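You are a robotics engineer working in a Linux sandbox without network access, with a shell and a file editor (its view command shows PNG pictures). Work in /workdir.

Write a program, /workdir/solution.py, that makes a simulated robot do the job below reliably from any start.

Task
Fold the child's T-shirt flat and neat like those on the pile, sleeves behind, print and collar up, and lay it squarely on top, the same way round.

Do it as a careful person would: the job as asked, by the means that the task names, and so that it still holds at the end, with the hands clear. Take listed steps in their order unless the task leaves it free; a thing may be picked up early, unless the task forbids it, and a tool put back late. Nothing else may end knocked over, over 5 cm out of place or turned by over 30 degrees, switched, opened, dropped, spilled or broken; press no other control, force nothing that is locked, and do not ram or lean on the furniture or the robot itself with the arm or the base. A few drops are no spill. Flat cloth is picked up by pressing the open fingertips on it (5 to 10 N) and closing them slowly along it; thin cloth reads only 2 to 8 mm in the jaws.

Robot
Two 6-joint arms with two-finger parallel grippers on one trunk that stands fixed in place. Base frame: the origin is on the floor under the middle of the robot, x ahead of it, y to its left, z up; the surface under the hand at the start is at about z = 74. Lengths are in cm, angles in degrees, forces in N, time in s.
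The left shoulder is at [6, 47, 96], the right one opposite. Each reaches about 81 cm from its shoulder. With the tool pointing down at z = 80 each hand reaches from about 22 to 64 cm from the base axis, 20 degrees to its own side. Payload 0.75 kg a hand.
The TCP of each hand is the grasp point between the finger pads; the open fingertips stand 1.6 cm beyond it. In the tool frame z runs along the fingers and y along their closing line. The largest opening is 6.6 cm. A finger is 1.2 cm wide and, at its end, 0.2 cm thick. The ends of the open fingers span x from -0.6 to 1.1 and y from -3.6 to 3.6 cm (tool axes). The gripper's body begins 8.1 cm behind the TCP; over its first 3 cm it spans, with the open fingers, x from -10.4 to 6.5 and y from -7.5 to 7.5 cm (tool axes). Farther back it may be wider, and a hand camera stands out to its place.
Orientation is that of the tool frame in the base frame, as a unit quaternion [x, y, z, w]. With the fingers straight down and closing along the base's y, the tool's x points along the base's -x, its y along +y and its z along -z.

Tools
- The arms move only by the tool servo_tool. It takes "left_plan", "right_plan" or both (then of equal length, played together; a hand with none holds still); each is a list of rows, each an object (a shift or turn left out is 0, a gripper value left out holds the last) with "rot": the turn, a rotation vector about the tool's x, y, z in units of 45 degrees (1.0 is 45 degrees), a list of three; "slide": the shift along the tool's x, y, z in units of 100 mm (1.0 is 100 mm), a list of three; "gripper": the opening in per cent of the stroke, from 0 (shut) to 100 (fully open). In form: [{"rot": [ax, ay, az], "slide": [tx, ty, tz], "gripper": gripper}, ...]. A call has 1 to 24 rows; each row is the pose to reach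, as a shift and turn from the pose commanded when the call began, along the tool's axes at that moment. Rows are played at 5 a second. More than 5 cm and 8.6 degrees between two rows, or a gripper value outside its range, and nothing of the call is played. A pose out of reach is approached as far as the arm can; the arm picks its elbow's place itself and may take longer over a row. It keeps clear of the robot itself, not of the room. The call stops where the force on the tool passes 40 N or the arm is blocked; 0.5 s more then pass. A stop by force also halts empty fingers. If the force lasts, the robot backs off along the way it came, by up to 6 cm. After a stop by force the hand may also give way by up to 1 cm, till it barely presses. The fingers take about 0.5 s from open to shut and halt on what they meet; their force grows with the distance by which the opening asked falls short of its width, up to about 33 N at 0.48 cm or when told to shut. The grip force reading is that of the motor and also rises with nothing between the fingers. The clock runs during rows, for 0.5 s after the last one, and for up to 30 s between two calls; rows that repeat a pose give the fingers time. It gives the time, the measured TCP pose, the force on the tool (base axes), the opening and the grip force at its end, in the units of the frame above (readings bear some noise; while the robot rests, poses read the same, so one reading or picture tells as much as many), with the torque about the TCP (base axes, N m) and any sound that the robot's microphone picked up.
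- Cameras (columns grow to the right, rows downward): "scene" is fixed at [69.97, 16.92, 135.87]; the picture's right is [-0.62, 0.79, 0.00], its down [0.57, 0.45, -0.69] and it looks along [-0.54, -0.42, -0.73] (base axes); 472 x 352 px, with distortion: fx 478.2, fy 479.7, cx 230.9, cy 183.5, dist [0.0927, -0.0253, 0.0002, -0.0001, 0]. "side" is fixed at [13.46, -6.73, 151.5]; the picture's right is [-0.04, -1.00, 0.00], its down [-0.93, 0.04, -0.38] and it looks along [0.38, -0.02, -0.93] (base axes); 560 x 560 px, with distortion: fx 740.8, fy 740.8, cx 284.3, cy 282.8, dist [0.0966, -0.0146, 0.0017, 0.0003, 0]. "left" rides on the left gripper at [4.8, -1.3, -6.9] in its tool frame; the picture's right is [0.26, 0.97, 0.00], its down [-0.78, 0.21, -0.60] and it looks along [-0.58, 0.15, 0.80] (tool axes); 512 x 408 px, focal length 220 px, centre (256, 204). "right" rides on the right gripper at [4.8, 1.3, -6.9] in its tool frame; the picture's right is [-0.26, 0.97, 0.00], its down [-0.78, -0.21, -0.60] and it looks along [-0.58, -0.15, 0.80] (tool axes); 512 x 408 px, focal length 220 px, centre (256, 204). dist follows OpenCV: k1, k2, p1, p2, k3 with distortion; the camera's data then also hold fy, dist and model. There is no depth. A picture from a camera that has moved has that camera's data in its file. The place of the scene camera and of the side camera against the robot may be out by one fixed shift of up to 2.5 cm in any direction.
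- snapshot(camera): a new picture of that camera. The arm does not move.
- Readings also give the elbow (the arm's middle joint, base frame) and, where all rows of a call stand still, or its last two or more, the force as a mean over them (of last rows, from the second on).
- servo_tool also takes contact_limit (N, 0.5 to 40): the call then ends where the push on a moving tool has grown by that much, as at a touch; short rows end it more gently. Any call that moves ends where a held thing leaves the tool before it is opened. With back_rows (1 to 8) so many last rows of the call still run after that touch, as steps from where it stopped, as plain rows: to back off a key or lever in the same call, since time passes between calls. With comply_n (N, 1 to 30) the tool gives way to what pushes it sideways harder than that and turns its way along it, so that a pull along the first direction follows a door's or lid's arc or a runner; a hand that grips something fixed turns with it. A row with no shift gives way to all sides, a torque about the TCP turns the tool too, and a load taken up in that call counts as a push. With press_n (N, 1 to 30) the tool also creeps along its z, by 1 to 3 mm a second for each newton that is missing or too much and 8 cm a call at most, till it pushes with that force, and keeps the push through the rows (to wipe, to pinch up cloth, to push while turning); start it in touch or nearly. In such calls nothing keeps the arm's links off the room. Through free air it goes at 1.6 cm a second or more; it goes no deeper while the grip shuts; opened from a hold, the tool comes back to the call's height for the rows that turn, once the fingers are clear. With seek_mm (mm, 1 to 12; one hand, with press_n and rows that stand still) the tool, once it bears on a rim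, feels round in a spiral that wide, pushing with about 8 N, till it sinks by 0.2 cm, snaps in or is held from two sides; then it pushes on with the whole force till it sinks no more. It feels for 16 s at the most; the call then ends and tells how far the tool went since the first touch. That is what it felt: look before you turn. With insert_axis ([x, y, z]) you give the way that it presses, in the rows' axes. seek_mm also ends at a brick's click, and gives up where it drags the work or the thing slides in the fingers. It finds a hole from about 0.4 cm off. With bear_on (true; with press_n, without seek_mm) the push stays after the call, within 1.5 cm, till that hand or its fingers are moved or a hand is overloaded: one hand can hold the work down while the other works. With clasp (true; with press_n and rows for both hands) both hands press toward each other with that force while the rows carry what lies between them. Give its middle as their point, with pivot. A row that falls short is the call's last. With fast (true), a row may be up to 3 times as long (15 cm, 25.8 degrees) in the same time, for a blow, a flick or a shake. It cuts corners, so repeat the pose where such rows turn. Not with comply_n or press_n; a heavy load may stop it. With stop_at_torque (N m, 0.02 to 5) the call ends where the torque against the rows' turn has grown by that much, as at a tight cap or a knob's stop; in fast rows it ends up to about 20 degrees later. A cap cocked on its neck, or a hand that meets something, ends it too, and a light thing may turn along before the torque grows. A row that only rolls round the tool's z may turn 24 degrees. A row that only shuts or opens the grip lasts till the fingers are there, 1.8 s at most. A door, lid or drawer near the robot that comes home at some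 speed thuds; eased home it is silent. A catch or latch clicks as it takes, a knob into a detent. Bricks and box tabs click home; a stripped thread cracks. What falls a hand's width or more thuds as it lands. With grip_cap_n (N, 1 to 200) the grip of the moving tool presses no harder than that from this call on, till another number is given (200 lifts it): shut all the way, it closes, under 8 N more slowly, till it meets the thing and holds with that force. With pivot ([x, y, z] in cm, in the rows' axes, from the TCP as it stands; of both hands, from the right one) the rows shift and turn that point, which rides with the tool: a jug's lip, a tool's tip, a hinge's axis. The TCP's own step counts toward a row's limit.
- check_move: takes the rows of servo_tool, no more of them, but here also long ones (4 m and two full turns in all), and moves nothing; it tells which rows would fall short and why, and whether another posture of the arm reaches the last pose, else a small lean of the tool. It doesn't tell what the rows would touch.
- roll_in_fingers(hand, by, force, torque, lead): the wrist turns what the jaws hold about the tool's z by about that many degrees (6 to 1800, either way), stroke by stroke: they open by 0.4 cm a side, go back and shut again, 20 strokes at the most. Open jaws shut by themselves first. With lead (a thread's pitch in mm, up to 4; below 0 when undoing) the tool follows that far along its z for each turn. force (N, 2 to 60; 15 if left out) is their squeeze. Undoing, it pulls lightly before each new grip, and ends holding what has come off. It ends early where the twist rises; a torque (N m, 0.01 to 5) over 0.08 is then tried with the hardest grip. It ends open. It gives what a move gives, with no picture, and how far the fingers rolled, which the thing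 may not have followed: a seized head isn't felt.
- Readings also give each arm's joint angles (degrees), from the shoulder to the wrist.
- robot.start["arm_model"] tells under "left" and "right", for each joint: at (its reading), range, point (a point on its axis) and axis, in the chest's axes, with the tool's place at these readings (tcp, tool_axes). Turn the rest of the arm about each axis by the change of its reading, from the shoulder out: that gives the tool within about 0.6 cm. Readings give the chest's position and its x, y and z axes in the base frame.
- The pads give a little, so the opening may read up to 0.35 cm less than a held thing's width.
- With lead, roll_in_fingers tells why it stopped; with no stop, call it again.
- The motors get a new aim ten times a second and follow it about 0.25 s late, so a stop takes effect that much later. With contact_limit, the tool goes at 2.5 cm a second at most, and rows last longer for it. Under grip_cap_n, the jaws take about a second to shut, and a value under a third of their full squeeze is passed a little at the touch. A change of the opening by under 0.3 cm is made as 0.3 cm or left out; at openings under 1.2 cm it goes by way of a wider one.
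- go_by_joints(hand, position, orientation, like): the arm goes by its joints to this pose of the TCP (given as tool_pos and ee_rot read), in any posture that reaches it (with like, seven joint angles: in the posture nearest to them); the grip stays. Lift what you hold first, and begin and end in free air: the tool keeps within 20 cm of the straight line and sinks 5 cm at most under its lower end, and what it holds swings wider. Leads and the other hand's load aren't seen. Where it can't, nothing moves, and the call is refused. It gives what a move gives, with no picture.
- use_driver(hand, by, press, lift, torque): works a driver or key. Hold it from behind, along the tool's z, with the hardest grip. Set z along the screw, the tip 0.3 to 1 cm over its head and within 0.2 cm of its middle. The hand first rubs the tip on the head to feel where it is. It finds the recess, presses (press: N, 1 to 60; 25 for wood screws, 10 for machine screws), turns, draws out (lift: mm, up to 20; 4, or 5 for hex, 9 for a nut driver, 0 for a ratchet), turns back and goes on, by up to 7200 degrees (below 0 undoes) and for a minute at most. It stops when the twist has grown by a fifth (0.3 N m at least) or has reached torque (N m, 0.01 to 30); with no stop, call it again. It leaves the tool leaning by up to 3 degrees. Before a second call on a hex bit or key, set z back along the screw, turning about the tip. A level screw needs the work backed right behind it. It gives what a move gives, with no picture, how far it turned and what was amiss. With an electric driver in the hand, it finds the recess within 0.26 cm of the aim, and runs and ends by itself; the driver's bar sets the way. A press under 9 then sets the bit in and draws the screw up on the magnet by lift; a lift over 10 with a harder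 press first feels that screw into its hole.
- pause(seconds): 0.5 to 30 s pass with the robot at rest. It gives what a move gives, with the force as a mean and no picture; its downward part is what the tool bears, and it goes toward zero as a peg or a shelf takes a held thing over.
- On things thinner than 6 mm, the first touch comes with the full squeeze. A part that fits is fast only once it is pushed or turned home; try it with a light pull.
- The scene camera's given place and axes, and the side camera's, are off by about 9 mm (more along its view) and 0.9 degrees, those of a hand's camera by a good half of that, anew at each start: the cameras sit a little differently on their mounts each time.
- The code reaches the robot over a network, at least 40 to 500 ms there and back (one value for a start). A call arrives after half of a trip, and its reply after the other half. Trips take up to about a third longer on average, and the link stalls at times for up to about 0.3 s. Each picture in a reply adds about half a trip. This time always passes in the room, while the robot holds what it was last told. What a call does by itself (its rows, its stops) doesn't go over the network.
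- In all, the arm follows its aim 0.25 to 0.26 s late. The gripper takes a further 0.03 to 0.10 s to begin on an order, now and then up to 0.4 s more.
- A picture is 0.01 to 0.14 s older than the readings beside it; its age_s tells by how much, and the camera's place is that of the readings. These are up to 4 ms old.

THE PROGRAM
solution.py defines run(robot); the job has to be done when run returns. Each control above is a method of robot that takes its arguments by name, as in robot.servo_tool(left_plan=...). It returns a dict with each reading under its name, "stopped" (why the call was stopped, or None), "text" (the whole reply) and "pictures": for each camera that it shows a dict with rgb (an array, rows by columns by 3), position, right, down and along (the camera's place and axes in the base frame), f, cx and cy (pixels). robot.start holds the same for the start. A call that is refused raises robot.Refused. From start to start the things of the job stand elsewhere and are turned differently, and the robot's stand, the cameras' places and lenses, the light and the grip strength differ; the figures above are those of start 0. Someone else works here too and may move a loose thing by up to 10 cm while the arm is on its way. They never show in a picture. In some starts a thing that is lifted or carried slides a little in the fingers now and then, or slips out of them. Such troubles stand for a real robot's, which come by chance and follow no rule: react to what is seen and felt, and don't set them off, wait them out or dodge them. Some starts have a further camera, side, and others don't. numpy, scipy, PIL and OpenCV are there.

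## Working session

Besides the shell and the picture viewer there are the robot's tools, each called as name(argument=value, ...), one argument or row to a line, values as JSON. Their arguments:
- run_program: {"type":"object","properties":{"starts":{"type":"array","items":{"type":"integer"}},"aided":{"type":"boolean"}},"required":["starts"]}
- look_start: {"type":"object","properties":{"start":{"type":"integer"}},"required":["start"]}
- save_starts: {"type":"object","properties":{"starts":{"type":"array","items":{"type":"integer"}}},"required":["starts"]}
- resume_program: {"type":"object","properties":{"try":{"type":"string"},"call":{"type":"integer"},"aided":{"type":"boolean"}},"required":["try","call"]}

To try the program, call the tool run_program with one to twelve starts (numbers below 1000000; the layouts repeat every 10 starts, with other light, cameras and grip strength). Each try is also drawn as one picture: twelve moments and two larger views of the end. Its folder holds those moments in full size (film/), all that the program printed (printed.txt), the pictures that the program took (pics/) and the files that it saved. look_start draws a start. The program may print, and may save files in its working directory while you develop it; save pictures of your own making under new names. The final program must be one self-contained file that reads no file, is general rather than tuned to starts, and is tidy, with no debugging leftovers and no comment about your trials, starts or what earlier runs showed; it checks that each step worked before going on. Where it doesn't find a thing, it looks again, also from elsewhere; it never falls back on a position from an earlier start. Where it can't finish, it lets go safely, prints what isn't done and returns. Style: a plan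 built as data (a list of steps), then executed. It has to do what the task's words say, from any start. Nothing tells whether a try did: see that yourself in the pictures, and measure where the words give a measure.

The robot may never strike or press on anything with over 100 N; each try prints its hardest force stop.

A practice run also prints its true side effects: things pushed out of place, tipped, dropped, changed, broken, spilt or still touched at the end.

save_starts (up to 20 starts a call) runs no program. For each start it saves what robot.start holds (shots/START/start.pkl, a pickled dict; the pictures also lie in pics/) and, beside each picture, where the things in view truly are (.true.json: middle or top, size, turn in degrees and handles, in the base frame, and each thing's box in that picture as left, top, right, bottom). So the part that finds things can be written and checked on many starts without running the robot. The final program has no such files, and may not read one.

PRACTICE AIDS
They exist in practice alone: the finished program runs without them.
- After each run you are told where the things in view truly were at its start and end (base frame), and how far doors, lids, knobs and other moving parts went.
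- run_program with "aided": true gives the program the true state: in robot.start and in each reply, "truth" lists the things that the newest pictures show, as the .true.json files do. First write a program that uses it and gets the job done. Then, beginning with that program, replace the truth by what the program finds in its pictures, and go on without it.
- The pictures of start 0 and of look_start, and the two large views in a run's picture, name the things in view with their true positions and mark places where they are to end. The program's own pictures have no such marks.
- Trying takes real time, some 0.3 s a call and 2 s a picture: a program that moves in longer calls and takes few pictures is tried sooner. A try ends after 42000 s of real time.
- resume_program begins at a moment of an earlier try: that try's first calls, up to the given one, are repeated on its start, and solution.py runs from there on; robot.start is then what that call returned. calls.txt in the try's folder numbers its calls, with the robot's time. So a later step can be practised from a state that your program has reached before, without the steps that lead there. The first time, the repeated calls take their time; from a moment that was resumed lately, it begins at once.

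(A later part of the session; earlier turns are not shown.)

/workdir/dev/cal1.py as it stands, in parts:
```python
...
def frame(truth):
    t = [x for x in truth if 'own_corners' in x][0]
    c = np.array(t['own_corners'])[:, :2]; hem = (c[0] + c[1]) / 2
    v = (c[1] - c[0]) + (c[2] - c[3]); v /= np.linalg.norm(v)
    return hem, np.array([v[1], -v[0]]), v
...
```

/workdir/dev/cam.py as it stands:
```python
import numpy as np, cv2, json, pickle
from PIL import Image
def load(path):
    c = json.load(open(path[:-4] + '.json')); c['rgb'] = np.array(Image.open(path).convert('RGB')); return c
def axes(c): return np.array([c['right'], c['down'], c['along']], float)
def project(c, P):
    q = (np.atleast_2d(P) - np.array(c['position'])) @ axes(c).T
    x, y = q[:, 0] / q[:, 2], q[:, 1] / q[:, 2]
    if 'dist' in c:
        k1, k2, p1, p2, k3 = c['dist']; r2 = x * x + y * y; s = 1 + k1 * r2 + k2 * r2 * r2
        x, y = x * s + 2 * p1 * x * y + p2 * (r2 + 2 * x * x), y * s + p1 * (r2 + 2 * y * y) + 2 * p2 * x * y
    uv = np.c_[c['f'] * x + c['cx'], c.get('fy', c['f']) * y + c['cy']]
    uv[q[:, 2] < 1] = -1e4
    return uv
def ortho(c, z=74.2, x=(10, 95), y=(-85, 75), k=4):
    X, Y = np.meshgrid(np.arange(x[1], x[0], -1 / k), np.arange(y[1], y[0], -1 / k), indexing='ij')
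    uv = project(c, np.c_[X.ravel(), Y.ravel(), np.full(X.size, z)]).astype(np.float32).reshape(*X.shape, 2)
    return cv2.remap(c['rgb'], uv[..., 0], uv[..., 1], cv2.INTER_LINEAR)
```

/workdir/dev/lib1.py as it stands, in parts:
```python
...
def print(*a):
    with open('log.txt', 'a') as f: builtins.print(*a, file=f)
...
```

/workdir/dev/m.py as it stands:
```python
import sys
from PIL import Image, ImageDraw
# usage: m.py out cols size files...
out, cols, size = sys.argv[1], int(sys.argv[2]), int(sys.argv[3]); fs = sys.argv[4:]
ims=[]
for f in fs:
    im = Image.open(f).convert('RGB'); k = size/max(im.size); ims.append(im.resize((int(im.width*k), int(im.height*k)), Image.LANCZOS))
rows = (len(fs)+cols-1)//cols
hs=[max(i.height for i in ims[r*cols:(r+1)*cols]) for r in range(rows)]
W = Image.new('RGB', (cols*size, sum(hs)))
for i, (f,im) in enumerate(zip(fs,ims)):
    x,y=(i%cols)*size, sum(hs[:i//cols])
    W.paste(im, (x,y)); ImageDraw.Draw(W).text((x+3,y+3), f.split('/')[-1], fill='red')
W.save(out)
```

```bash
cd /workdir; cat dev/cal1.py dev/cal2.py dev/cal3.py; cat shots/0/pics/*side*.true.json
```

```text
from cam import *
from scipy.spatial.transform import Rotation as Rot
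from scipy.optimize import least_squares
from scipy.spatial import cKDTree
from scipy import ndimage as ndi
def edges(rgb, step=3):
    im = cv2.GaussianBlur(rgb.astype(np.float32), (0, 0), 0.8)
    R, G, B = im[..., 0], im[..., 1], im[..., 2]
    t = (G - R) / (G + R + 20)
    m = ((t > 0.12) & (G > 55)).astype(np.uint8)
    m = cv2.morphologyEx(m, cv2.MORPH_OPEN, np.ones((3, 3)))
    out = []
    for c in cv2.findContours(m, cv2.RETR_EXTERNAL, cv2.CHAIN_APPROX_NONE)[0]:
        if cv2.contourArea(c) < 150: continue
        c = c[:, 0].astype(float); s = ndi.gaussian_filter1d(c, 2, axis=0, mode='wrap')
        d = np.roll(s, -1, 0) - np.roll(s, 1, 0); n = np.c_[-d[:, 1], d[:, 0]]; n /= np.linalg.norm(n, axis=1)[:, None] + 1e-9
        s, n = s[::step], n[::step]
        k = np.arange(-4, 4.1, 0.5)
        P = s[:, None] + k[None, :, None] * n[:, None]
        ok = (P[..., 0].min(1) > 1) & (P[..., 1].min(1) > 1) & (P[..., 0].max(1) < rgb.shape[1] - 2) & (P[..., 1].max(1) < rgb.shape[0] - 2)
        col = cv2.remap(im, P[..., 0].astype(np.float32), P[..., 1].astype(np.float32), cv2.INTER_LINEAR)
        o = col[:, -1]; i = col[:, 0]
        ok &= (o[:, 0] > 0.8 * i[:, 1]) & (o[:, 0] > o[:, 2]) & (i[:, 1] > i[:, 0] * 1.2)
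        r = col[..., 0] - col[..., 1]; f = np.clip((r - r[:, :1]) / (r[:, -1:] - r[:, :1] + 1e-6), 0, 1)
        off = 4.25 - f.sum(1) * 0.5
        out.append((s + off[:, None] * n)[ok])
    return np.vstack(out) if out else np.zeros((0, 2))
def rays(c, uv):
    if 'dist' in c:
        K = np.array([[c['f'], 0, c['cx']], [0, c['fy'], c['cy']], [0, 0, 1]])
        xy = cv2.undistortPoints(uv[:, None].astype(float), K, np.array(c['dist'], float))[:, 0]
    else: xy = (uv - [c['cx'], c['cy']]) / c['f']
    return np.c_[xy, np.ones(len(xy))]
def hit(p, M, r, z=74.25):
    d = r @ M; k = (z - p[2]) / np.minimum(d[:, 2], -1e-3)
    return p[:2] + d[:, :2] * k[:, None], k
def frame(truth):
    t = [x for x in truth if 'own_corners' in x][0]
    c = np.array(t['own_corners'])[:, :2]; hem = (c[0] + c[1]) / 2
    v = (c[1] - c[0]) + (c[2] - c[3]); v /= np.linalg.norm(v)
    return hem, np.array([v[1], -v[0]]), v
if __name__ == '__main__':
    im = np.full((520, 600, 3), 255, np.uint8); allp = []
    for s in range(20):
        c = pickle.load(open(f'../shots/{s}/start.pkl', 'rb'))['pictures']['side']
        tr = json.load(open(f'../shots/{s}/pics/000_side.true.json'))['things']; hem, u, v = frame(tr)
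        xy, _ = hit(np.array(c['position']), axes(c), rays(c, edges(c['rgb'], 1)))
        ab = np.c_[(xy - hem) @ u, (xy - hem) @ v]
        half = np.array([[0, 0], [0, 16.65], [26.3, 16.5], [25, 21], [34.55, 25.25], [41, 15.5], [44.5, 6], [43.4, 0]])
        poly = np.vstack([half, half[::-1] * [1, -1]]); D = np.vstack([np.linspace(a, b, 200) for a, b in zip(poly[:-1], poly[1:])]); T = cKDTree(D)
        def f(x): return (ab - [22, 0]) @ (Rot.from_euler('z', x[2]).as_matrix()[:2, :2].T * (1 + x[3])) + [22, 0] + x[:2]
        x = least_squares(lambda x: np.minimum(T.query(f(x))[0], 4), np.zeros(4), loss='cauchy', f_scale=0.4).x
        print(s, np.round(x, 3)); allp.append(f(x))
        for a, b in f(x): cv2.circle(im, (int(300 - b * 10), int(490 - a * 10)), 0, (0, 0, 0))
    for a, b in poly: cv2.circle(im, (int(300 - b * 10), int(490 - a * 10)), 3, (255, 0, 0))
    Image.fromarray(im).resize((1200, 1040)).save('../v/a.png')
from cal1 import *
import sys
half = np.array([[0, 0], [0, 16.65], [26.4, 16.65], [24.8, 20.25], [33.9, 25.8], [34.6,25.2], [40.3, 15.5], [43.8, 6.8], [45.1, 5.2], [44.1, 3.6], [43.6, 1.7], [43.5, 0]])
poly = np.vstack([half, half[::-1][1:] * [1, -1]])
D = np.vstack([np.linspace(a, b, 100) for a, b in zip(poly[:-1], poly[1:])]); N = np.vstack([np.tile(np.array([-(b - a)[1], (b - a)[0]]) / np.linalg.norm(b - a), (100, 1)) for a, b in zip(poly[:-1], poly[1:])]); T = cKDTree(D)
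def res(p, M, r, fr):
    xy, k = hit(p, M, r); hem, u, v = fr
    ab = np.c_[(xy - hem) @ u, (xy - hem) @ v]; d, i = T.query(ab)
    s = np.sign(((ab - D[i]) * N[i]).sum(1))
    d2 = np.abs(((ab - D[i]) * N[i]).sum(1)); d = np.where(d < 0.3, d2, d)
    return s * np.minimum(d, 8) / np.clip(k / 25, 0.6, 9)
def prep(s):
    c = pickle.load(open(f'../runs/005_start{s}/cal.pkl', 'rb')); fr = frame(c['start']['truth'])
    for d in c['data']:
        pic = d['pic']; r = rays(pic, edges(pic['rgb'], 4)); xy, k = hit(pic['position'], axes(pic), r)
        ab = np.c_[(xy - fr[0]) @ fr[1], (xy - fr[0]) @ fr[2]]
        d['r'] = r[(k < 55) & (T.query(ab)[0] < 6)]
    return c, fr
if __name__ == '__main__':
  for s in map(int, sys.argv[1:]):
    c, fr = prep(s)
    for d in c['data']:
        pic = d['pic']; p, M = pic['position'], axes(pic); r = d['r']; Rt = Rot.from_quat(d['rot'])
        if len(r) < 60: continue
        def f(x, sc): 
            e = res(p + x[3:], Rot.from_rotvec(x[:3], degrees=True).apply(M), r, fr) / sc
            return np.r_[np.sign(e) * np.sqrt(np.log1p(e * e)) * .5, x[:3] / 5, x[3:] / 0.8]
        x = np.zeros(6)
        for sc in (1.5, .5, .15): o = least_squares(f, x, args=(sc,)); x = o.x
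        sd = np.sqrt(np.diag(np.linalg.inv(o.jac.T @ o.jac)))
        e = res(p + x[3:], Rot.from_rotvec(x[:3], degrees=True).apply(M), r, fr)
        if sd[:3].max() < 0.7: print(s, d['hand'][0], 'q', np.round(np.delete(d['q'], 2)).astype(int), 'rot base', np.round(x[:3], 1), 'tool', np.round(Rt.inv().apply(x[:3]), 1), 'dp', np.round(x[3:], 1), 'sd', np.round(sd[:3].max(), 1), 'med', np.round(np.median(abs(e)), 2))
from cal2 import *
J = [0, 1, 3, 4, 5, 6]
def chain(m, q, chest=np.array([0, 0, 96.])):
    R = np.eye(3); t = np.zeros(3); ax = []; pt = []
    for j in J:
        a = np.array(m['axis'][j]); p = np.array(m['point'][j])
        ax.append(R @ a); pt.append(R @ p + t + chest)
        Q = Rot.from_rotvec(a / np.linalg.norm(a) * (q[j] - m['at'][j]), degrees=True).as_matrix()
        t = t + R @ (p - Q @ p); R = R @ Q
    return np.array(ax), np.array(pt), R @ m['tcp'] + t + chest
def gravity(ax, pt, tcp):
    cs = [((pt[1] + pt[2]) / 2, 0.8, 1), ((pt[2] + pt[4]) / 2, 0.8, 2), ((pt[4] + tcp) / 2, 0.9, 4)]
    tau = np.zeros(6)
    for c, m, last in cs:
        for j in range(last + 1): tau[j] += ax[j] @ np.cross((c - pt[j]) / 100, [0, 0, -9.8 * m])
    return tau
def twist(d, x, mode):
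    dq = x[:6].copy()
    if 'g' in mode: dq[[1, 2, 4]] += x[12:15] * (d['tau'][[1, 2, 4]] - [4, 3, 0] * np.sign(d['tau'][[1, 2, 4]]) * 0)
    if 'b' in mode: dq += x[15:21] * d['dir']
    if 's' in mode: dq += x[21:27] * (np.array(d['q'])[J] - [45, 30, 70, 0, 70, 0]) / 57.3
    R = np.eye(3); t = np.zeros(3)
    for a, p, e in zip(d['ax'], d['pt'], dq):
        Q = cv2.Rodrigues(a * np.radians(e))[0]; t = t + R @ (p - Q @ p); R = R @ Q
    return R, t
def campose(d, x, mode):
    R, t = twist(d, x, mode); Rt = d['Rt']
    return R @ (d['pic']['position'] + Rt @ x[9:12]) + t, (R @ Rt @ cv2.Rodrigues(np.radians(x[6:9]))[0] @ Rt.T @ axes(d['pic']).T).T
SIG = np.r_[[2.5] * 6, [0.5] * 3, [0.3] * 3, [0.3] * 3, [0.4] * 6, [1.] * 6]
def prep2(s):
    c, fr = prep(s); prev = {h: np.array(c['start'][h + '_joint angles']) for h in ('left', 'right')}
    for d in c['data']:
        d['ax'], d['pt'], tcp = chain(c['start']['arm_model'][d['hand']], d['q']); d['tau'] = gravity(d['ax'], d['pt'], tcp)
        d['Rt'] = Rot.from_quat(d['rot']).as_matrix(); d['dir'] = np.tanh((np.array(d['q']) - prev[d['hand']])[J] / 2); prev[d['hand']] = np.array(d['q'])
        d['r'] = d['r'][::max(1, len(d['r']) // 80)]
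    return c, fr
def fit(ds, fr, mode, x=None):
    def f(x, sc):
        e = np.concatenate([res(*campose(d, x, mode), d['r'], fr) for d in ds]) / sc
        return np.r_[np.sign(e) * np.sqrt(np.log1p(e * e)) * .3, x / SIG]
    scs = (1.5, .5, .15) if x is None else (.3, .15); x = np.zeros(27) if x is None else x
    for sc in scs: x = least_squares(f, x, args=(sc,), max_nfev=12, diff_step=None).x
    return x
if __name__ == '__main__':
  np.set_printoptions(linewidth=200, suppress=True)
  for s in map(int, sys.argv[1:]):
    c, fr = prep2(s)
    for h in ('left', 'right'):
        ds = [d for d in c['data'] if d['hand'] == h and len(d['r']) > 20]; x0 = None
        for mode in ('', 'g', 'gb', 'gs'):
            x = fit(ds, fr, mode, x0); x0 = x if x0 is None else x0
            e = np.concatenate([res(*campose(d, x, mode), d['r'], fr) for d in ds])
            tips = []
            for d in ds:
                R, t = twist(d, x, mode); p = np.array(d['pos']) + d['Rt'] @ [0, 0, 1.6]; tips.append(R @ p + t - p)
            print(s, h[0], mode.ljust(2), 'res50/90', np.round(np.percentile(abs(e), [50, 90]), 2), 'dq', np.round(x[:6], 1), 'cam', np.round(x[6:12], 1), 'g', np.round(x[12:15], 2), 'x', np.round(x[15:21] + x[21:], 1), 'tip', np.round(np.mean(tips, 0), 1), np.round(np.std(tips, 0), 1))
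{"time_s": 0.0, "things": [{"name": "teal class t-shirt", "centre": [42.6, -0.9, 74.2], "corners": [[19.0, 15.1, 74.2], [20.0, -18.2, 74.2], [54.8, -25.8, 74.3], [53.3, 24.7, 74.3]], "top_z": 75.0, "own_corners": [[20.0, -18.2, 74.2], [19.0, 15.1, 74.2], [53.3, 24.7, 74.3], [54.8, -25.8, 74.3]], "lies_open": 1.0, "neck": [62.9, -0.3, 74.2], "box": [14, 143, 434, 545]}, {"name": "folded class t-shirt", "centre": [41.8, -45.9, 77.1], "size": [18.9, 22.9, 2.1], "yaw": -74.0, "tilt": 0, "foot_top_z": [76.1, 78.2], "box": [521, 231, 569, 342]}, {"name": "folded class t-shirt", "centre": [42.8, -44.7, 75.0], "size": [18.9, 22.9, 2.1], "yaw": -77.0, "tilt": 0, "foot_top_z": [73.8, 76.2], "box": [509, 251, 569, 381]}]}
```

View /workdir/start0/pics/000_side.png

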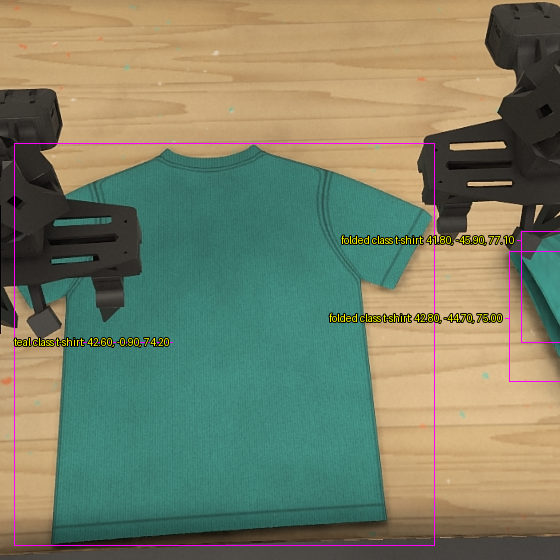

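View /workdir/start0/pics/000_scene.png

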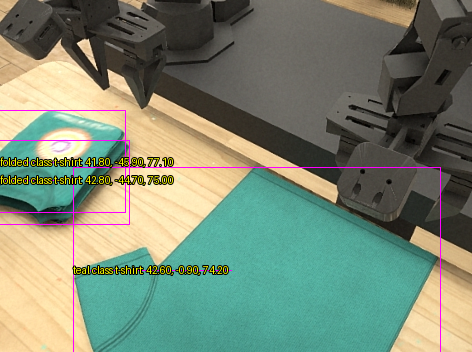

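```bash
cd /workdir; ls runs/004_start1/pics runs/004_start5/pics; python3 dev/m.py v/a.png 3 460 $(ls runs/004_start1/pics/*side.png | tail -3) $(ls runs/004_start5/pics/*side.png | tail -3) $(ls runs/004_start8/pics/*side.png | tail -3); cat runs/004_start8/log.txt
```

```text
runs/004_start1/pics:
000_left.json
000_left.png
000_right.json
000_right.png
000_scene.json
000_scene.png
000_side.json
000_side.png
006_side.json
006_side.png
008_side.json
008_side.png
012_side.json
012_side.png

runs/004_start5/pics:
000_left.json
000_left.png
000_right.json
000_right.png
000_scene.json
000_scene.png
000_side.json
000_side.png
006_side.json
006_side.png
009_side.json
009_side.png
012_side.json
012_side.pngcat: runs/004_start8/log.txt: No such file or directory
```

View /workdir/v/a.png

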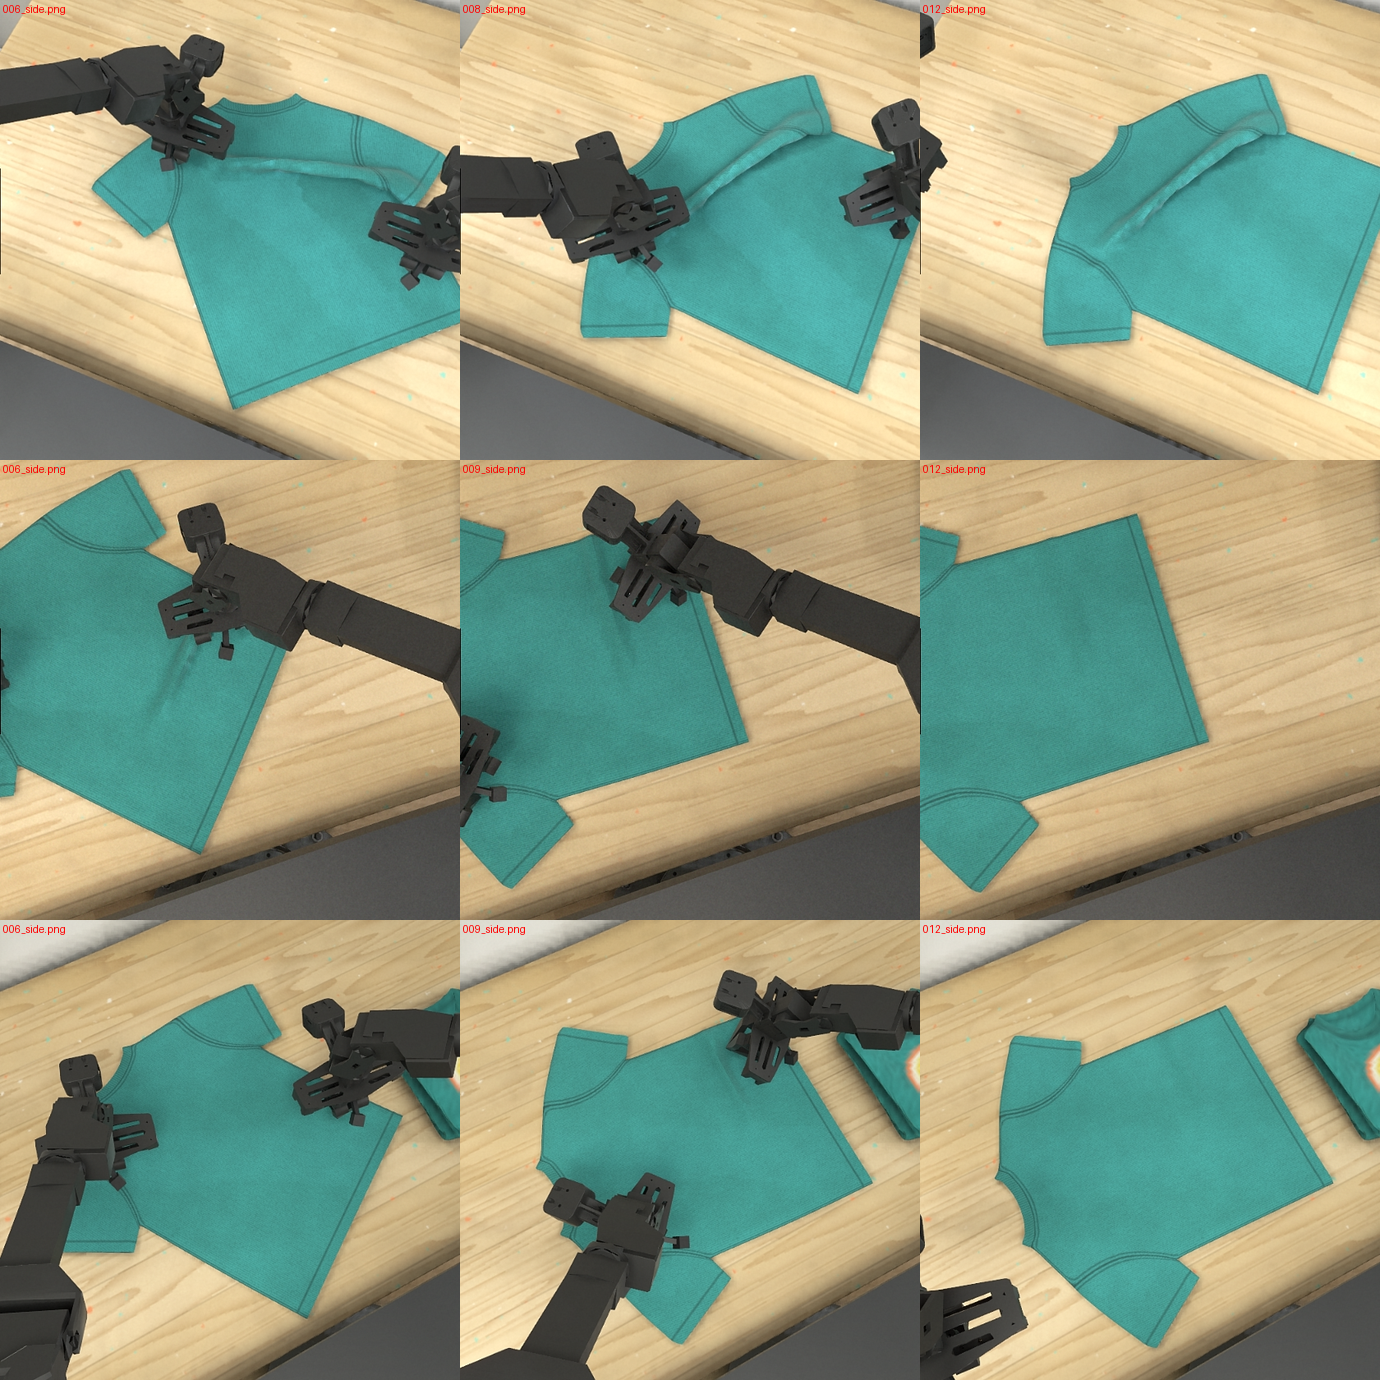

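```bash
cd /workdir/dev; cat > buck.py <<'E'
import numpy as np, json, cv2
half = np.array([[0, 0], [0, 16.65], [26.4, 16.65], [24.8, 20.25], [33.9, 25.8], [34.6,25.2], [40.3, 15.5], [43.8, 6.8], [45.1, 5.2], [44.1, 3.6], [43.6, 1.7], [43.5, 0]])
poly = np.vstack([half, half[::-1][1:] * [1, -1]]).astype(np.float32)
G = np.array([(a, b) for a in np.arange(.75, 46, 1.5) for b in np.arange(-26.25, 27, 1.5) if cv2.pointPolygonTest(poly, (a, b), False) > 0]); dA = 2.25
E = np.vstack([np.linspace(a, b, max(1, int(np.linalg.norm(b - a) / 2.5)), endpoint=False) for a, b in zip(poly[:-1], poly[1:])])
ch = [(p, q) for p in E for q in E if np.linalg.norm(p - q) > 9 and all(cv2.pointPolygonTest(poly, tuple(map(float, p + (q - p) * t)), True) > 0.05 for t in np.linspace(.05, .95, 15))]
Pp = np.array([c[0] for c in ch]); Q = np.array([c[1] for c in ch]); Dn = Q - Pp; L = np.linalg.norm(Dn, axis=1)
cr = lambda a, b: a[..., 0] * b[..., 1] - a[..., 1] * b[..., 0]
side = cr(Dn[:, None], G[None] - Pp[:, None]) > 0
def risk(p1, p2, pivot=None, vel=None, T=np.linspace(0, 600, 7), full=False):
    p1, p2 = np.array(p1, float), np.array(p2, float)
    v = np.c_[-(G[:, 1] - pivot[1]), G[:, 0] - pivot[0]] if vel is None else np.tile(vel, (len(G), 1))
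    f = -dA * v / (np.linalg.norm(v, axis=1)[:, None] + 1e-6)
    e = (p2 - p1) / np.linalg.norm(p2 - p1); n = np.array([-e[1], e[0]])
    F = -f.sum(0); f2n = -cr(G - p1, f).sum() / np.linalg.norm(p2 - p1)
    M0 = side @ cr(G, f) - cr(Pp, side @ f)
    best = []
    for t in T:
        f2 = f2n * n + e * (max(F @ e, 0) + t); f1 = F - f2
        M = M0 + sum((cr(Dn, p - Pp) > 0) * cr(p - Pp, ff) for p, ff in ((p1, f1), (p2, f2)))
        s = -2 * M / L ** 2; best.append(s.max())
        if full: print(t, round(s.max(), 1), Pp[s.argmax()], Q[s.argmax()], np.round(f1), np.round(f2))
    return np.round(best, 1)
if __name__ == '__main__':
    from cal1 import frame
    for s in range(10):
        tr = json.load(open(f'../shots/{s}/pics/000_side.true.json'))['things']; hem, u, v = frame(tr)
        print(s, np.round(hem, 1), round(np.degrees(np.arctan2(u[1], u[0]))), np.round(hem + 21 * u, 1), [t['centre'][:2] for t in tr if 'folded' in t['name']][:1])
    print(G.mean(0), len(G) * dA)
    risk((35, 12), (9, -12), (21, 0), full=True)
    for p1 in [(35, 12), (38, 8), (40, 4), (40, 0), (39, -5), (33, 0), (31,20)]:
        for p2 in [(9, -12), (3, -13), (3, -5), (3, 0), (20, -14)]:
            print(p1, p2, [risk(p1, p2, pv)[[0, 2, 6]].tolist() for pv in [(23, 0), (23, 8), (10, 0), (23, -8), (0, 0), (-20, 0)]])
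E
python3 buck.py
```

```text
0 [19.5 -1.5] 2 [40.5 -0.9] [[41.8, -45.9]]
1 [19.2 14.4] 1 [40.1 14.7] [[45.2, -32.6]]
2 [25.3  9.2] 3 [46.3 10.4] [[43.3, -32.3]]
3 [22.1  6.6] 6 [43.   8.9] [[41.5, -40.5]]
4 [24.5  9.8] 11 [45.1 13.7] [[48.2, -34.6]]
5 [ 20.8 -14. ] 5 [ 41.7 -12.3] []
6 [22.9 -9. ] 2 [43.9 -8.3] [[38.8, -52.4]]
7 [19.7 -5.9] 4 [40.7 -4.5] [[43.7, -50.4]]
8 [26.2 15. ] -14 [46.6 10. ] [[42.3, -28.5]]
9 [20.2  3.2] 1 [41.2  3.6] [[39.6, -35.3]]
[22.52350427  0.        ] 1579.5
0.0 170.5 [26.4  16.65] [31.625    24.412498] [-439.  581.] [ 439. -476.]
100.0 170.5 [26.4  16.65] [31.625    24.412498] [-366.  649.] [ 366. -544.]
200.0 170.5 [26.4  16.65] [31.625    24.412498] [-292.  716.] [ 292. -612.]
300.0 170.5 [26.4  16.65] [31.625    24.412498] [-219.  784.] [ 219. -679.]
400.0 170.5 [26.4  16.65] [31.625    24.412498] [-145.  852.] [ 145. -747.]
500.0 181.1 [ 26.4  -16.65] [ 37.449997 -20.35    ] [-72. 920.] [  72. -815.]
600.0 203.5 [ 26.4  -16.65] [ 37.449997 -20.35    ] [  2. 988.] [  -2. -883.]
(35, 12) (9, -12) [[176.9, 176.9, 213.2], [233.5, 233.5, 281.6], [87.2, 87.2, 179.5], [127.1, 172.0, 261.6], [148.2, 148.2, 258.8], [244.4, 244.4, 294.1]]
(35, 12) (3, -13) [[432.4, 378.3, 291.4], [458.4, 404.2, 394.0], [175.7, 121.5, 234.8], [176.4, 227.3, 329.2], [109.6, 112.3, 270.2], [154.8, 162.6, 280.8]]
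(35, 12) (3, -5) [[408.4, 351.1, 357.2], [429.0, 371.7, 462.4], [166.2, 116.7, 293.8], [208.2, 273.5, 454.7], [82.6, 127.7, 322.1], [104.3, 141.5, 328.6]]
(35, 12) (3, 0) [[384.9, 326.4, 419.5], [400.1, 341.6, 530.8], [157.0, 121.9, 339.4], [226.1, 334.8, 552.4], [82.6, 132.6, 350.1], [102.3, 129.3, 346.8]]
(35, 12) (20, -14) [[246.7, 176.9, 176.9], [233.5, 233.5, 233.5], [87.2, 87.2, 87.2], [221.0, 151.2, 108.1], [148.2, 148.2, 176.7], [244.4, 244.4, 259.1]]
(38, 8) (9, -12) [[176.9, 176.9, 220.8], [233.5, 233.5, 283.5], [87.2, 87.2, 153.2], [152.2, 192.6, 273.3], [148.2, 148.2, 200.2], [244.4, 244.4, 244.4]]
(38, 8) (3, -13) [[405.5, 326.2, 287.8], [370.8, 291.5, 373.5], [105.9, 85.2, 191.3], [196.5, 241.2, 330.6], [109.6, 168.2, 290.5], [199.5, 260.6, 382.9]]
(38, 8) (3, -5) [[362.1, 281.7, 359.3], [321.7, 273.2, 447.4], [101.2, 100.7, 250.0], [230.6, 289.2, 457.9], [90.1, 145.6, 256.5], [166.7, 222.1, 333.1]]
(38, 8) (3, 0) [[327.2, 247.7, 420.7], [282.2, 316.7, 512.6], [95.2, 95.1, 291.0], [256.8, 354.8, 550.7], [82.6, 129.0, 261.5], [144.7, 195.1, 295.7]]
(38, 8) (20, -14) [[201.1, 176.9, 176.9], [233.5, 233.5, 233.5], [87.2, 87.2, 87.2], [164.5, 108.1, 108.1], [148.2, 148.2, 161.7], [244.4, 244.4, 244.4]]
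(40, 4) (9, -12) [[176.9, 176.9, 224.5], [233.5, 233.5, 273.0], [87.2, 87.2, 134.0], [173.5, 209.2, 280.5], [148.2, 148.2, 148.2], [244.4, 244.4, 244.4]]
(40, 4) (3, -13) [[378.0, 277.3, 280.5], [287.3, 224.6, 344.2], [60.4, 71.0, 222.0], [213.3, 251.9, 328.9], [148.0, 226.5, 383.4], [240.1, 318.5, 475.4]]
(40, 4) (3, -5) [[318.7, 219.0, 353.8], [225.7, 264.4, 418.3], [70.4, 85.8, 210.7], [247.9, 299.6, 453.2], [121.1, 191.9, 333.6], [192.5, 263.3, 405.0]]
(40, 4) (3, 0) [[276.5, 238.3, 412.6], [216.8, 303.9, 478.1], [64.5, 72.0, 244.4], [279.1, 366.2, 540.4], [104.6, 168.7, 297.0], [163.2, 227.4, 355.6]]
(40, 4) (20, -14) [[176.9, 176.9, 176.9], [233.5, 233.5, 233.5], [87.2, 87.2, 87.2], [108.1, 108.1, 108.1], [148.2, 148.2, 148.2], [244.4, 244.4, 244.4]]
(40, 0) (9, -12) [[176.9, 176.9, 230.9], [233.5, 233.5, 261.0], [87.2, 87.2, 124.8], [196.9, 228.2, 290.7], [148.2, 148.2, 148.2], [244.4, 244.4, 244.4]]
(40, 0) (3, -13) [[368.5, 250.6, 280.3], [225.1, 214.9, 317.3], [58.2, 80.5, 265.2], [233.6, 266.6, 332.6], [144.4, 236.8, 421.5], [233.7, 326.1, 510.8]]
(40, 0) (3, -5) [[292.8, 223.6, 353.6], [187.9, 254.9, 389.1], [66.8, 85.8, 253.2], [268.4, 319.9, 454.0], [111.8, 195.5, 362.9], [176.1, 259.8, 427.2]]
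(40, 0) (3, 0) [[243.1, 257.3, 409.5], [215.0, 291.1, 443.2], [59.8, 86.3, 238.4], [306.5, 382.6, 534.7], [93.0, 169.0, 321.2], [144.0, 218.8, 371.0]]
(40, 0) (20, -14) [[176.9, 176.9, 176.9], [233.5, 233.5, 233.5], [87.2, 87.2, 87.2], [108.1, 108.1, 108.1], [148.2, 148.2, 148.2], [244.4, 244.4, 244.4]]
(39, -5) (9, -12) [[176.9, 189.5, 239.5], [233.5, 233.5, 237.9], [87.2, 87.2, 117.9], [229.9, 254.8, 304.8], [148.2, 148.2, 148.2], [244.4, 244.4, 244.4]]
(39, -5) (3, -13) [[353.8, 219.9, 281.0], [158.2, 197.7, 276.6], [72.9, 85.0, 303.1], [261.8, 287.3, 339.8], [114.9, 224.0, 442.0], [208.4, 305.2, 523.3]]
(39, -5) (3, -5) [[254.8, 244.0, 350.5], [181.4, 234.6, 341.0], [71.6, 95.0, 292.9], [295.1, 345.6, 452.1], [82.6, 177.3, 375.1], [186.1, 227.9, 425.7]]
(39, -5) (3, 0) [[219.5, 280.1, 401.4], [204.0, 264.6, 385.9], [56.5, 146.5, 326.6], [340.3, 401.0, 522.2], [140.9, 230.9, 411.0], [188.1, 278.2, 458.3]]
(39, -5) (20, -14) [[176.9, 176.9, 176.9], [233.5, 233.5, 233.5], [87.2, 87.2, 87.2], [108.1, 108.1, 115.6], [148.2, 148.2, 148.2], [244.4, 244.4, 244.4]]
(33, 0) (9, -12) [[176.9, 195.0, 272.5], [233.5, 233.5, 310.8], [87.2, 112.4, 202.2], [224.3, 259.4, 329.8], [148.2, 148.2, 213.4], [244.4, 244.4, 244.4]]
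(33, 0) (3, -13) [[506.0, 401.2, 343.8], [350.8, 260.7, 376.3], [250.9, 146.0, 239.5], [268.0, 305.2, 404.3], [109.6, 109.6, 233.4], [154.8, 170.0, 333.5]]
(33, 0) (3, -5) [[413.3, 302.2, 425.9], [264.0, 315.5, 455.6], [208.1, 157.1, 297.2], [318.2, 388.2, 528.4], [82.6, 105.6, 245.8], [102.3, 131.7, 291.6]]
(33, 0) (3, 0) [[341.0, 337.4, 489.5], [288.1, 364.2, 516.3], [174.7, 184.1, 336.2], [379.6, 455.7, 607.8], [82.6, 105.4, 257.6], [102.3, 102.9, 255.1]]
(33, 0) (20, -14) [[179.4, 176.9, 176.9], [233.5, 233.5, 233.5], [87.2, 87.2, 87.2], [137.7, 108.1, 108.1], [148.2, 148.2, 166.3], [244.4, 244.4, 244.4]]
(31, 20) (9, -12) [[176.9, 176.9, 187.5], [233.5, 233.5, 243.7], [117.0, 133.4, 189.9], [108.1, 127.8, 227.8], [148.2, 164.3, 317.2], [244.4, 244.4, 378.1]]
(31, 20) (3, -13) [[413.1, 402.3, 380.5], [546.2, 535.3, 513.6], [247.9, 237.1, 271.6], [151.7, 187.4, 306.5], [147.9, 175.1, 359.7], [155.8, 213.2, 397.8]]
(31, 20) (3, -5) [[415.1, 402.0, 375.7], [549.0, 535.8, 509.6], [249.0, 235.8, 319.6], [147.4, 222.0, 405.6], [147.6, 194.1, 415.9], [151.0, 236.9, 458.7]]
(31, 20) (3, 0) [[414.3, 399.6, 370.1], [547.9, 533.2, 503.7], [248.6, 233.8, 363.0], [138.1, 252.1, 500.2], [147.4, 207.0, 455.1], [147.6, 247.4, 495.5]]
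(31, 20) (20, -14) [[285.5, 220.3, 176.9], [233.5, 233.5, 233.5], [115.0, 130.7, 172.1], [269.0, 203.8, 109.0], [148.2, 169.0, 210.4], [244.4, 244.4, 272.4]]
```

```bash
cd /workdir/dev; python3 - <<'E'
s = open('buck.py').read()
a = s.index("ch = ["); b = s.index("def risk")
s = s[:a] + '''cr = lambda a, b: a[..., 0] * b[..., 1] - a[..., 1] * b[..., 0]
ids = [(i, j) for i, p in enumerate(E) for j, q in enumerate(E) if np.linalg.norm(p - q) > 9 and all(cv2.pointPolygonTest(poly, tuple(map(float, p + (q - p) * t)), True) > 0.05 for t in np.linspace(.05, .95, 15))]
Pp = E[[i for i, j in ids]]; Q = E[[j for i, j in ids]]; Dn = Q - Pp; L = np.linalg.norm(Dn, axis=1)
side = []
for i, j in ids:   # outline runs clockwise: from i on to j bounds the piece left of i->j
    piece = np.roll(E, -i, 0)[:(j - i) % len(E) + 1].astype(np.float32)
    side.append([cv2.pointPolygonTest(piece, tuple(g), False) > 0 for g in G])
side = np.array(side)
def inpiece(p): return side[:, np.linalg.norm(G - p, axis=1).argmin()]
''' + s[b:]
s = s.replace("(cr(Dn, p - Pp) > 0)", "inpiece(p)")
s = s.replace("    for s in range(10):", "    for s in range(0):")
open('buck.py', 'w').write(s)
E
python3 buck.py
```

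```text
[22.52350427  0.        ] 1579.5
0.0 19.5 [15.84 16.65] [  7.92 -16.65] [-439.  581.] [ 439. -476.]
100.0 16.9 [18.48 16.65] [  7.92 -16.65] [-366.  649.] [ 366. -544.]
200.0 15.6 [ 18.48 -16.65] [38.875 17.925] [-292.  716.] [ 292. -612.]
300.0 14.4 [ 18.48 -16.65] [38.875 17.925] [-219.  784.] [ 219. -679.]
400.0 13.5 [ 13.2  -16.65] [38.875 17.925] [-145.  852.] [ 145. -747.]
500.0 13.3 [  5.279999 -16.65    ] [38.875 17.925] [-72. 920.] [  72. -815.]
600.0 13.3 [  5.279999 -16.65    ] [38.875 17.925] [  2. 988.] [  -2. -883.]
(35, 12) (9, -12) [[21.0, 16.1, 12.8], [23.8, 18.7, 13.9], [16.4, 14.9, 14.4], [19.2, 16.8, 13.9], [14.0, 14.0, 14.0], [13.4, 13.4, 13.4]]
(35, 12) (3, -13) [[21.8, 16.9, 11.9], [25.3, 20.0, 13.9], [14.9, 14.0, 13.7], [14.8, 11.7, 11.1], [13.9, 13.9, 13.9], [17.1, 13.3, 13.3]]
(35, 12) (3, -5) [[29.0, 24.1, 18.2], [33.5, 28.6, 21.5], [15.2, 13.6, 12.5], [11.0, 10.9, 10.6], [13.0, 12.6, 12.6], [12.1, 12.1, 12.1]]
(35, 12) (3, 0) [[33.4, 29.8, 23.4], [38.4, 34.9, 28.0], [15.1, 13.0, 11.1], [13.3, 13.0, 12.4], [12.9, 11.2, 10.6], [10.2, 10.2, 10.2]]
(35, 12) (20, -14) [[25.0, 23.2, 20.9], [23.7, 18.1, 15.3], [17.6, 17.6, 17.6], [29.9, 28.1, 26.5], [15.4, 15.4, 15.4], [25.1, 25.1, 25.1]]
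(38, 8) (9, -12) [[21.8, 19.1, 15.7], [18.0, 12.3, 10.6], [21.7, 19.5, 17.7], [24.4, 21.7, 17.4], [16.4, 16.4, 16.4], [16.8, 16.8, 16.8]]
(38, 8) (3, -13) [[19.5, 14.2, 10.9], [20.3, 14.5, 10.0], [20.4, 17.8, 15.4], [19.3, 16.1, 12.5], [17.7, 16.2, 16.2], [28.2, 14.8, 14.8]]
(38, 8) (3, -5) [[25.7, 19.8, 14.8], [26.7, 20.6, 15.2], [20.4, 16.5, 14.5], [14.6, 10.4, 9.7], [17.4, 15.7, 15.7], [14.6, 14.6, 14.6]]
(38, 8) (3, 0) [[29.7, 24.8, 19.0], [30.8, 25.8, 20.3], [20.0, 15.3, 14.0], [12.8, 12.7, 12.4], [17.7, 14.4, 14.4], [14.3, 13.7, 13.7]]
(38, 8) (20, -14) [[31.2, 30.9, 30.6], [17.8, 17.7, 17.4], [24.2, 24.1, 23.8], [37.4, 36.8, 36.5], [19.0, 19.0, 19.0], [30.1, 30.1, 30.1]]
(40, 4) (9, -12) [[26.1, 21.4, 19.1], [12.9, 11.4, 10.9], [25.2, 24.0, 21.7], [29.9, 25.0, 21.8], [20.7, 20.4, 20.4], [21.9, 18.6, 18.6]]
(40, 4) (3, -13) [[20.8, 16.4, 14.4], [15.9, 10.1, 8.8], [24.2, 22.7, 20.1], [24.2, 19.0, 16.9], [23.0, 21.5, 20.1], [37.9, 23.7, 18.3]]
(40, 4) (3, -5) [[22.7, 16.5, 12.3], [20.8, 14.1, 11.9], [24.3, 21.1, 18.1], [17.3, 12.9, 12.1], [22.9, 19.7, 19.2], [20.4, 17.8, 17.8]]
(40, 4) (3, 0) [[26.4, 20.4, 15.7], [24.2, 18.1, 15.7], [24.1, 19.9, 15.8], [12.2, 11.9, 11.7], [23.4, 19.2, 16.5], [20.4, 16.2, 15.9]]
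(40, 4) (20, -14) [[40.2, 37.6, 34.2], [19.8, 19.5, 18.9], [27.8, 27.1, 26.6], [48.6, 46.0, 41.6], [22.1, 21.7, 21.7], [38.8, 36.8, 35.2]]
(40, 0) (9, -12) [[31.9, 27.4, 23.7], [13.7, 13.2, 12.8], [33.4, 31.3, 27.6], [36.9, 32.2, 27.9], [27.9, 26.1, 25.7], [26.2, 23.9, 23.9]]
(40, 0) (3, -13) [[25.6, 21.3, 17.5], [12.6, 11.0, 11.0], [32.0, 29.8, 25.4], [30.2, 25.2, 20.9], [30.8, 28.7, 25.7], [44.0, 29.8, 23.9]]
(40, 0) (3, -5) [[23.3, 18.9, 16.9], [16.4, 12.7, 12.6], [31.8, 27.7, 23.5], [21.9, 17.3, 17.2], [31.1, 27.0, 23.4], [27.6, 23.5, 21.8]]
(40, 0) (3, 0) [[24.3, 17.4, 14.1], [19.3, 13.5, 13.5], [31.4, 26.1, 20.3], [16.0, 13.4, 12.2], [32.0, 26.7, 21.3], [29.4, 24.0, 20.6]]
(40, 0) (20, -14) [[50.0, 47.9, 44.0], [24.6, 24.1, 23.1], [37.3, 35.6, 34.3], [60.8, 58.7, 54.4], [27.8, 27.8, 27.8], [43.9, 43.4, 43.4]]
(39, -5) (9, -12) [[35.9, 32.5, 26.5], [14.6, 13.7, 12.7], [41.4, 38.3, 32.3], [41.8, 38.2, 32.0], [35.8, 32.7, 29.5], [29.9, 27.6, 27.6]]
(39, -5) (3, -13) [[28.8, 25.3, 20.1], [12.3, 12.3, 12.3], [39.7, 36.4, 30.3], [34.2, 30.6, 24.4], [39.0, 35.7, 29.8], [48.7, 35.5, 27.1]]
(39, -5) (3, -5) [[26.2, 20.7, 18.2], [13.6, 13.4, 13.2], [39.1, 33.6, 25.4], [24.9, 19.4, 18.6], [40.1, 34.6, 25.3], [37.1, 31.6, 23.5]]
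(39, -5) (3, 0) [[23.0, 16.7, 14.8], [13.5, 12.6, 12.3], [34.6, 27.8, 21.4], [18.3, 14.1, 12.9], [35.4, 28.7, 22.8], [32.6, 25.9, 22.2]]
(39, -5) (20, -14) [[61.5, 57.9, 55.5], [30.9, 30.2, 29.7], [47.0, 46.1, 44.5], [75.1, 71.5, 68.2], [31.0, 31.0, 31.0], [49.2, 49.2, 49.2]]
(33, 0) (9, -12) [[25.8, 23.3, 20.0], [16.8, 14.6, 13.1], [24.9, 24.1, 22.9], [24.8, 24.0, 22.6], [23.0, 23.0, 23.0], [21.8, 21.8, 21.8]]
(33, 0) (3, -13) [[22.8, 19.1, 15.2], [18.1, 12.3, 12.0], [22.5, 21.8, 21.8], [19.8, 17.7, 17.8], [23.0, 23.0, 23.0], [24.1, 21.8, 21.8]]
(33, 0) (3, -5) [[27.2, 21.1, 17.2], [22.3, 15.7, 15.1], [23.1, 22.1, 21.8], [16.0, 15.6, 14.9], [23.0, 23.0, 23.0], [21.8, 21.8, 21.8]]
(33, 0) (3, 0) [[30.9, 24.0, 20.4], [25.4, 19.3, 19.3], [22.9, 22.1, 21.0], [17.9, 17.8, 17.8], [22.7, 22.1, 21.3], [20.7, 20.6, 20.6]]
(33, 0) (20, -14) [[39.8, 37.5, 34.8], [26.0, 25.2, 23.7], [26.9, 26.2, 25.0], [42.2, 39.9, 38.5], [23.0, 23.0, 23.0], [34.1, 34.1, 34.1]]
(31, 20) (9, -12) [[22.2, 18.1, 15.1], [30.7, 26.5, 22.0], [13.4, 12.2, 11.2], [20.6, 14.5, 10.4], [8.8, 8.8, 8.8], [10.2, 10.2, 10.2]]
(31, 20) (3, -13) [[27.3, 19.2, 15.9], [39.6, 27.8, 23.1], [13.2, 9.1, 9.1], [14.5, 7.2, 6.8], [8.8, 8.8, 8.8], [8.8, 8.8, 8.8]]
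(31, 20) (3, -5) [[30.7, 28.2, 24.9], [42.0, 39.6, 35.0], [16.4, 14.6, 14.3], [9.8, 9.7, 9.3], [8.7, 8.6, 8.3], [8.8, 8.8, 8.8]]
(31, 20) (3, 0) [[35.5, 34.4, 33.1], [48.7, 47.2, 45.9], [19.7, 19.1, 18.8], [13.3, 13.3, 13.4], [8.6, 7.2, 7.2], [8.0, 8.0, 8.0]]
(31, 20) (20, -14) [[30.7, 23.9, 20.8], [28.2, 23.3, 18.6], [15.5, 14.8, 13.9], [37.4, 29.4, 25.4], [8.8, 8.8, 8.8], [15.0, 15.0, 15.0]]
```

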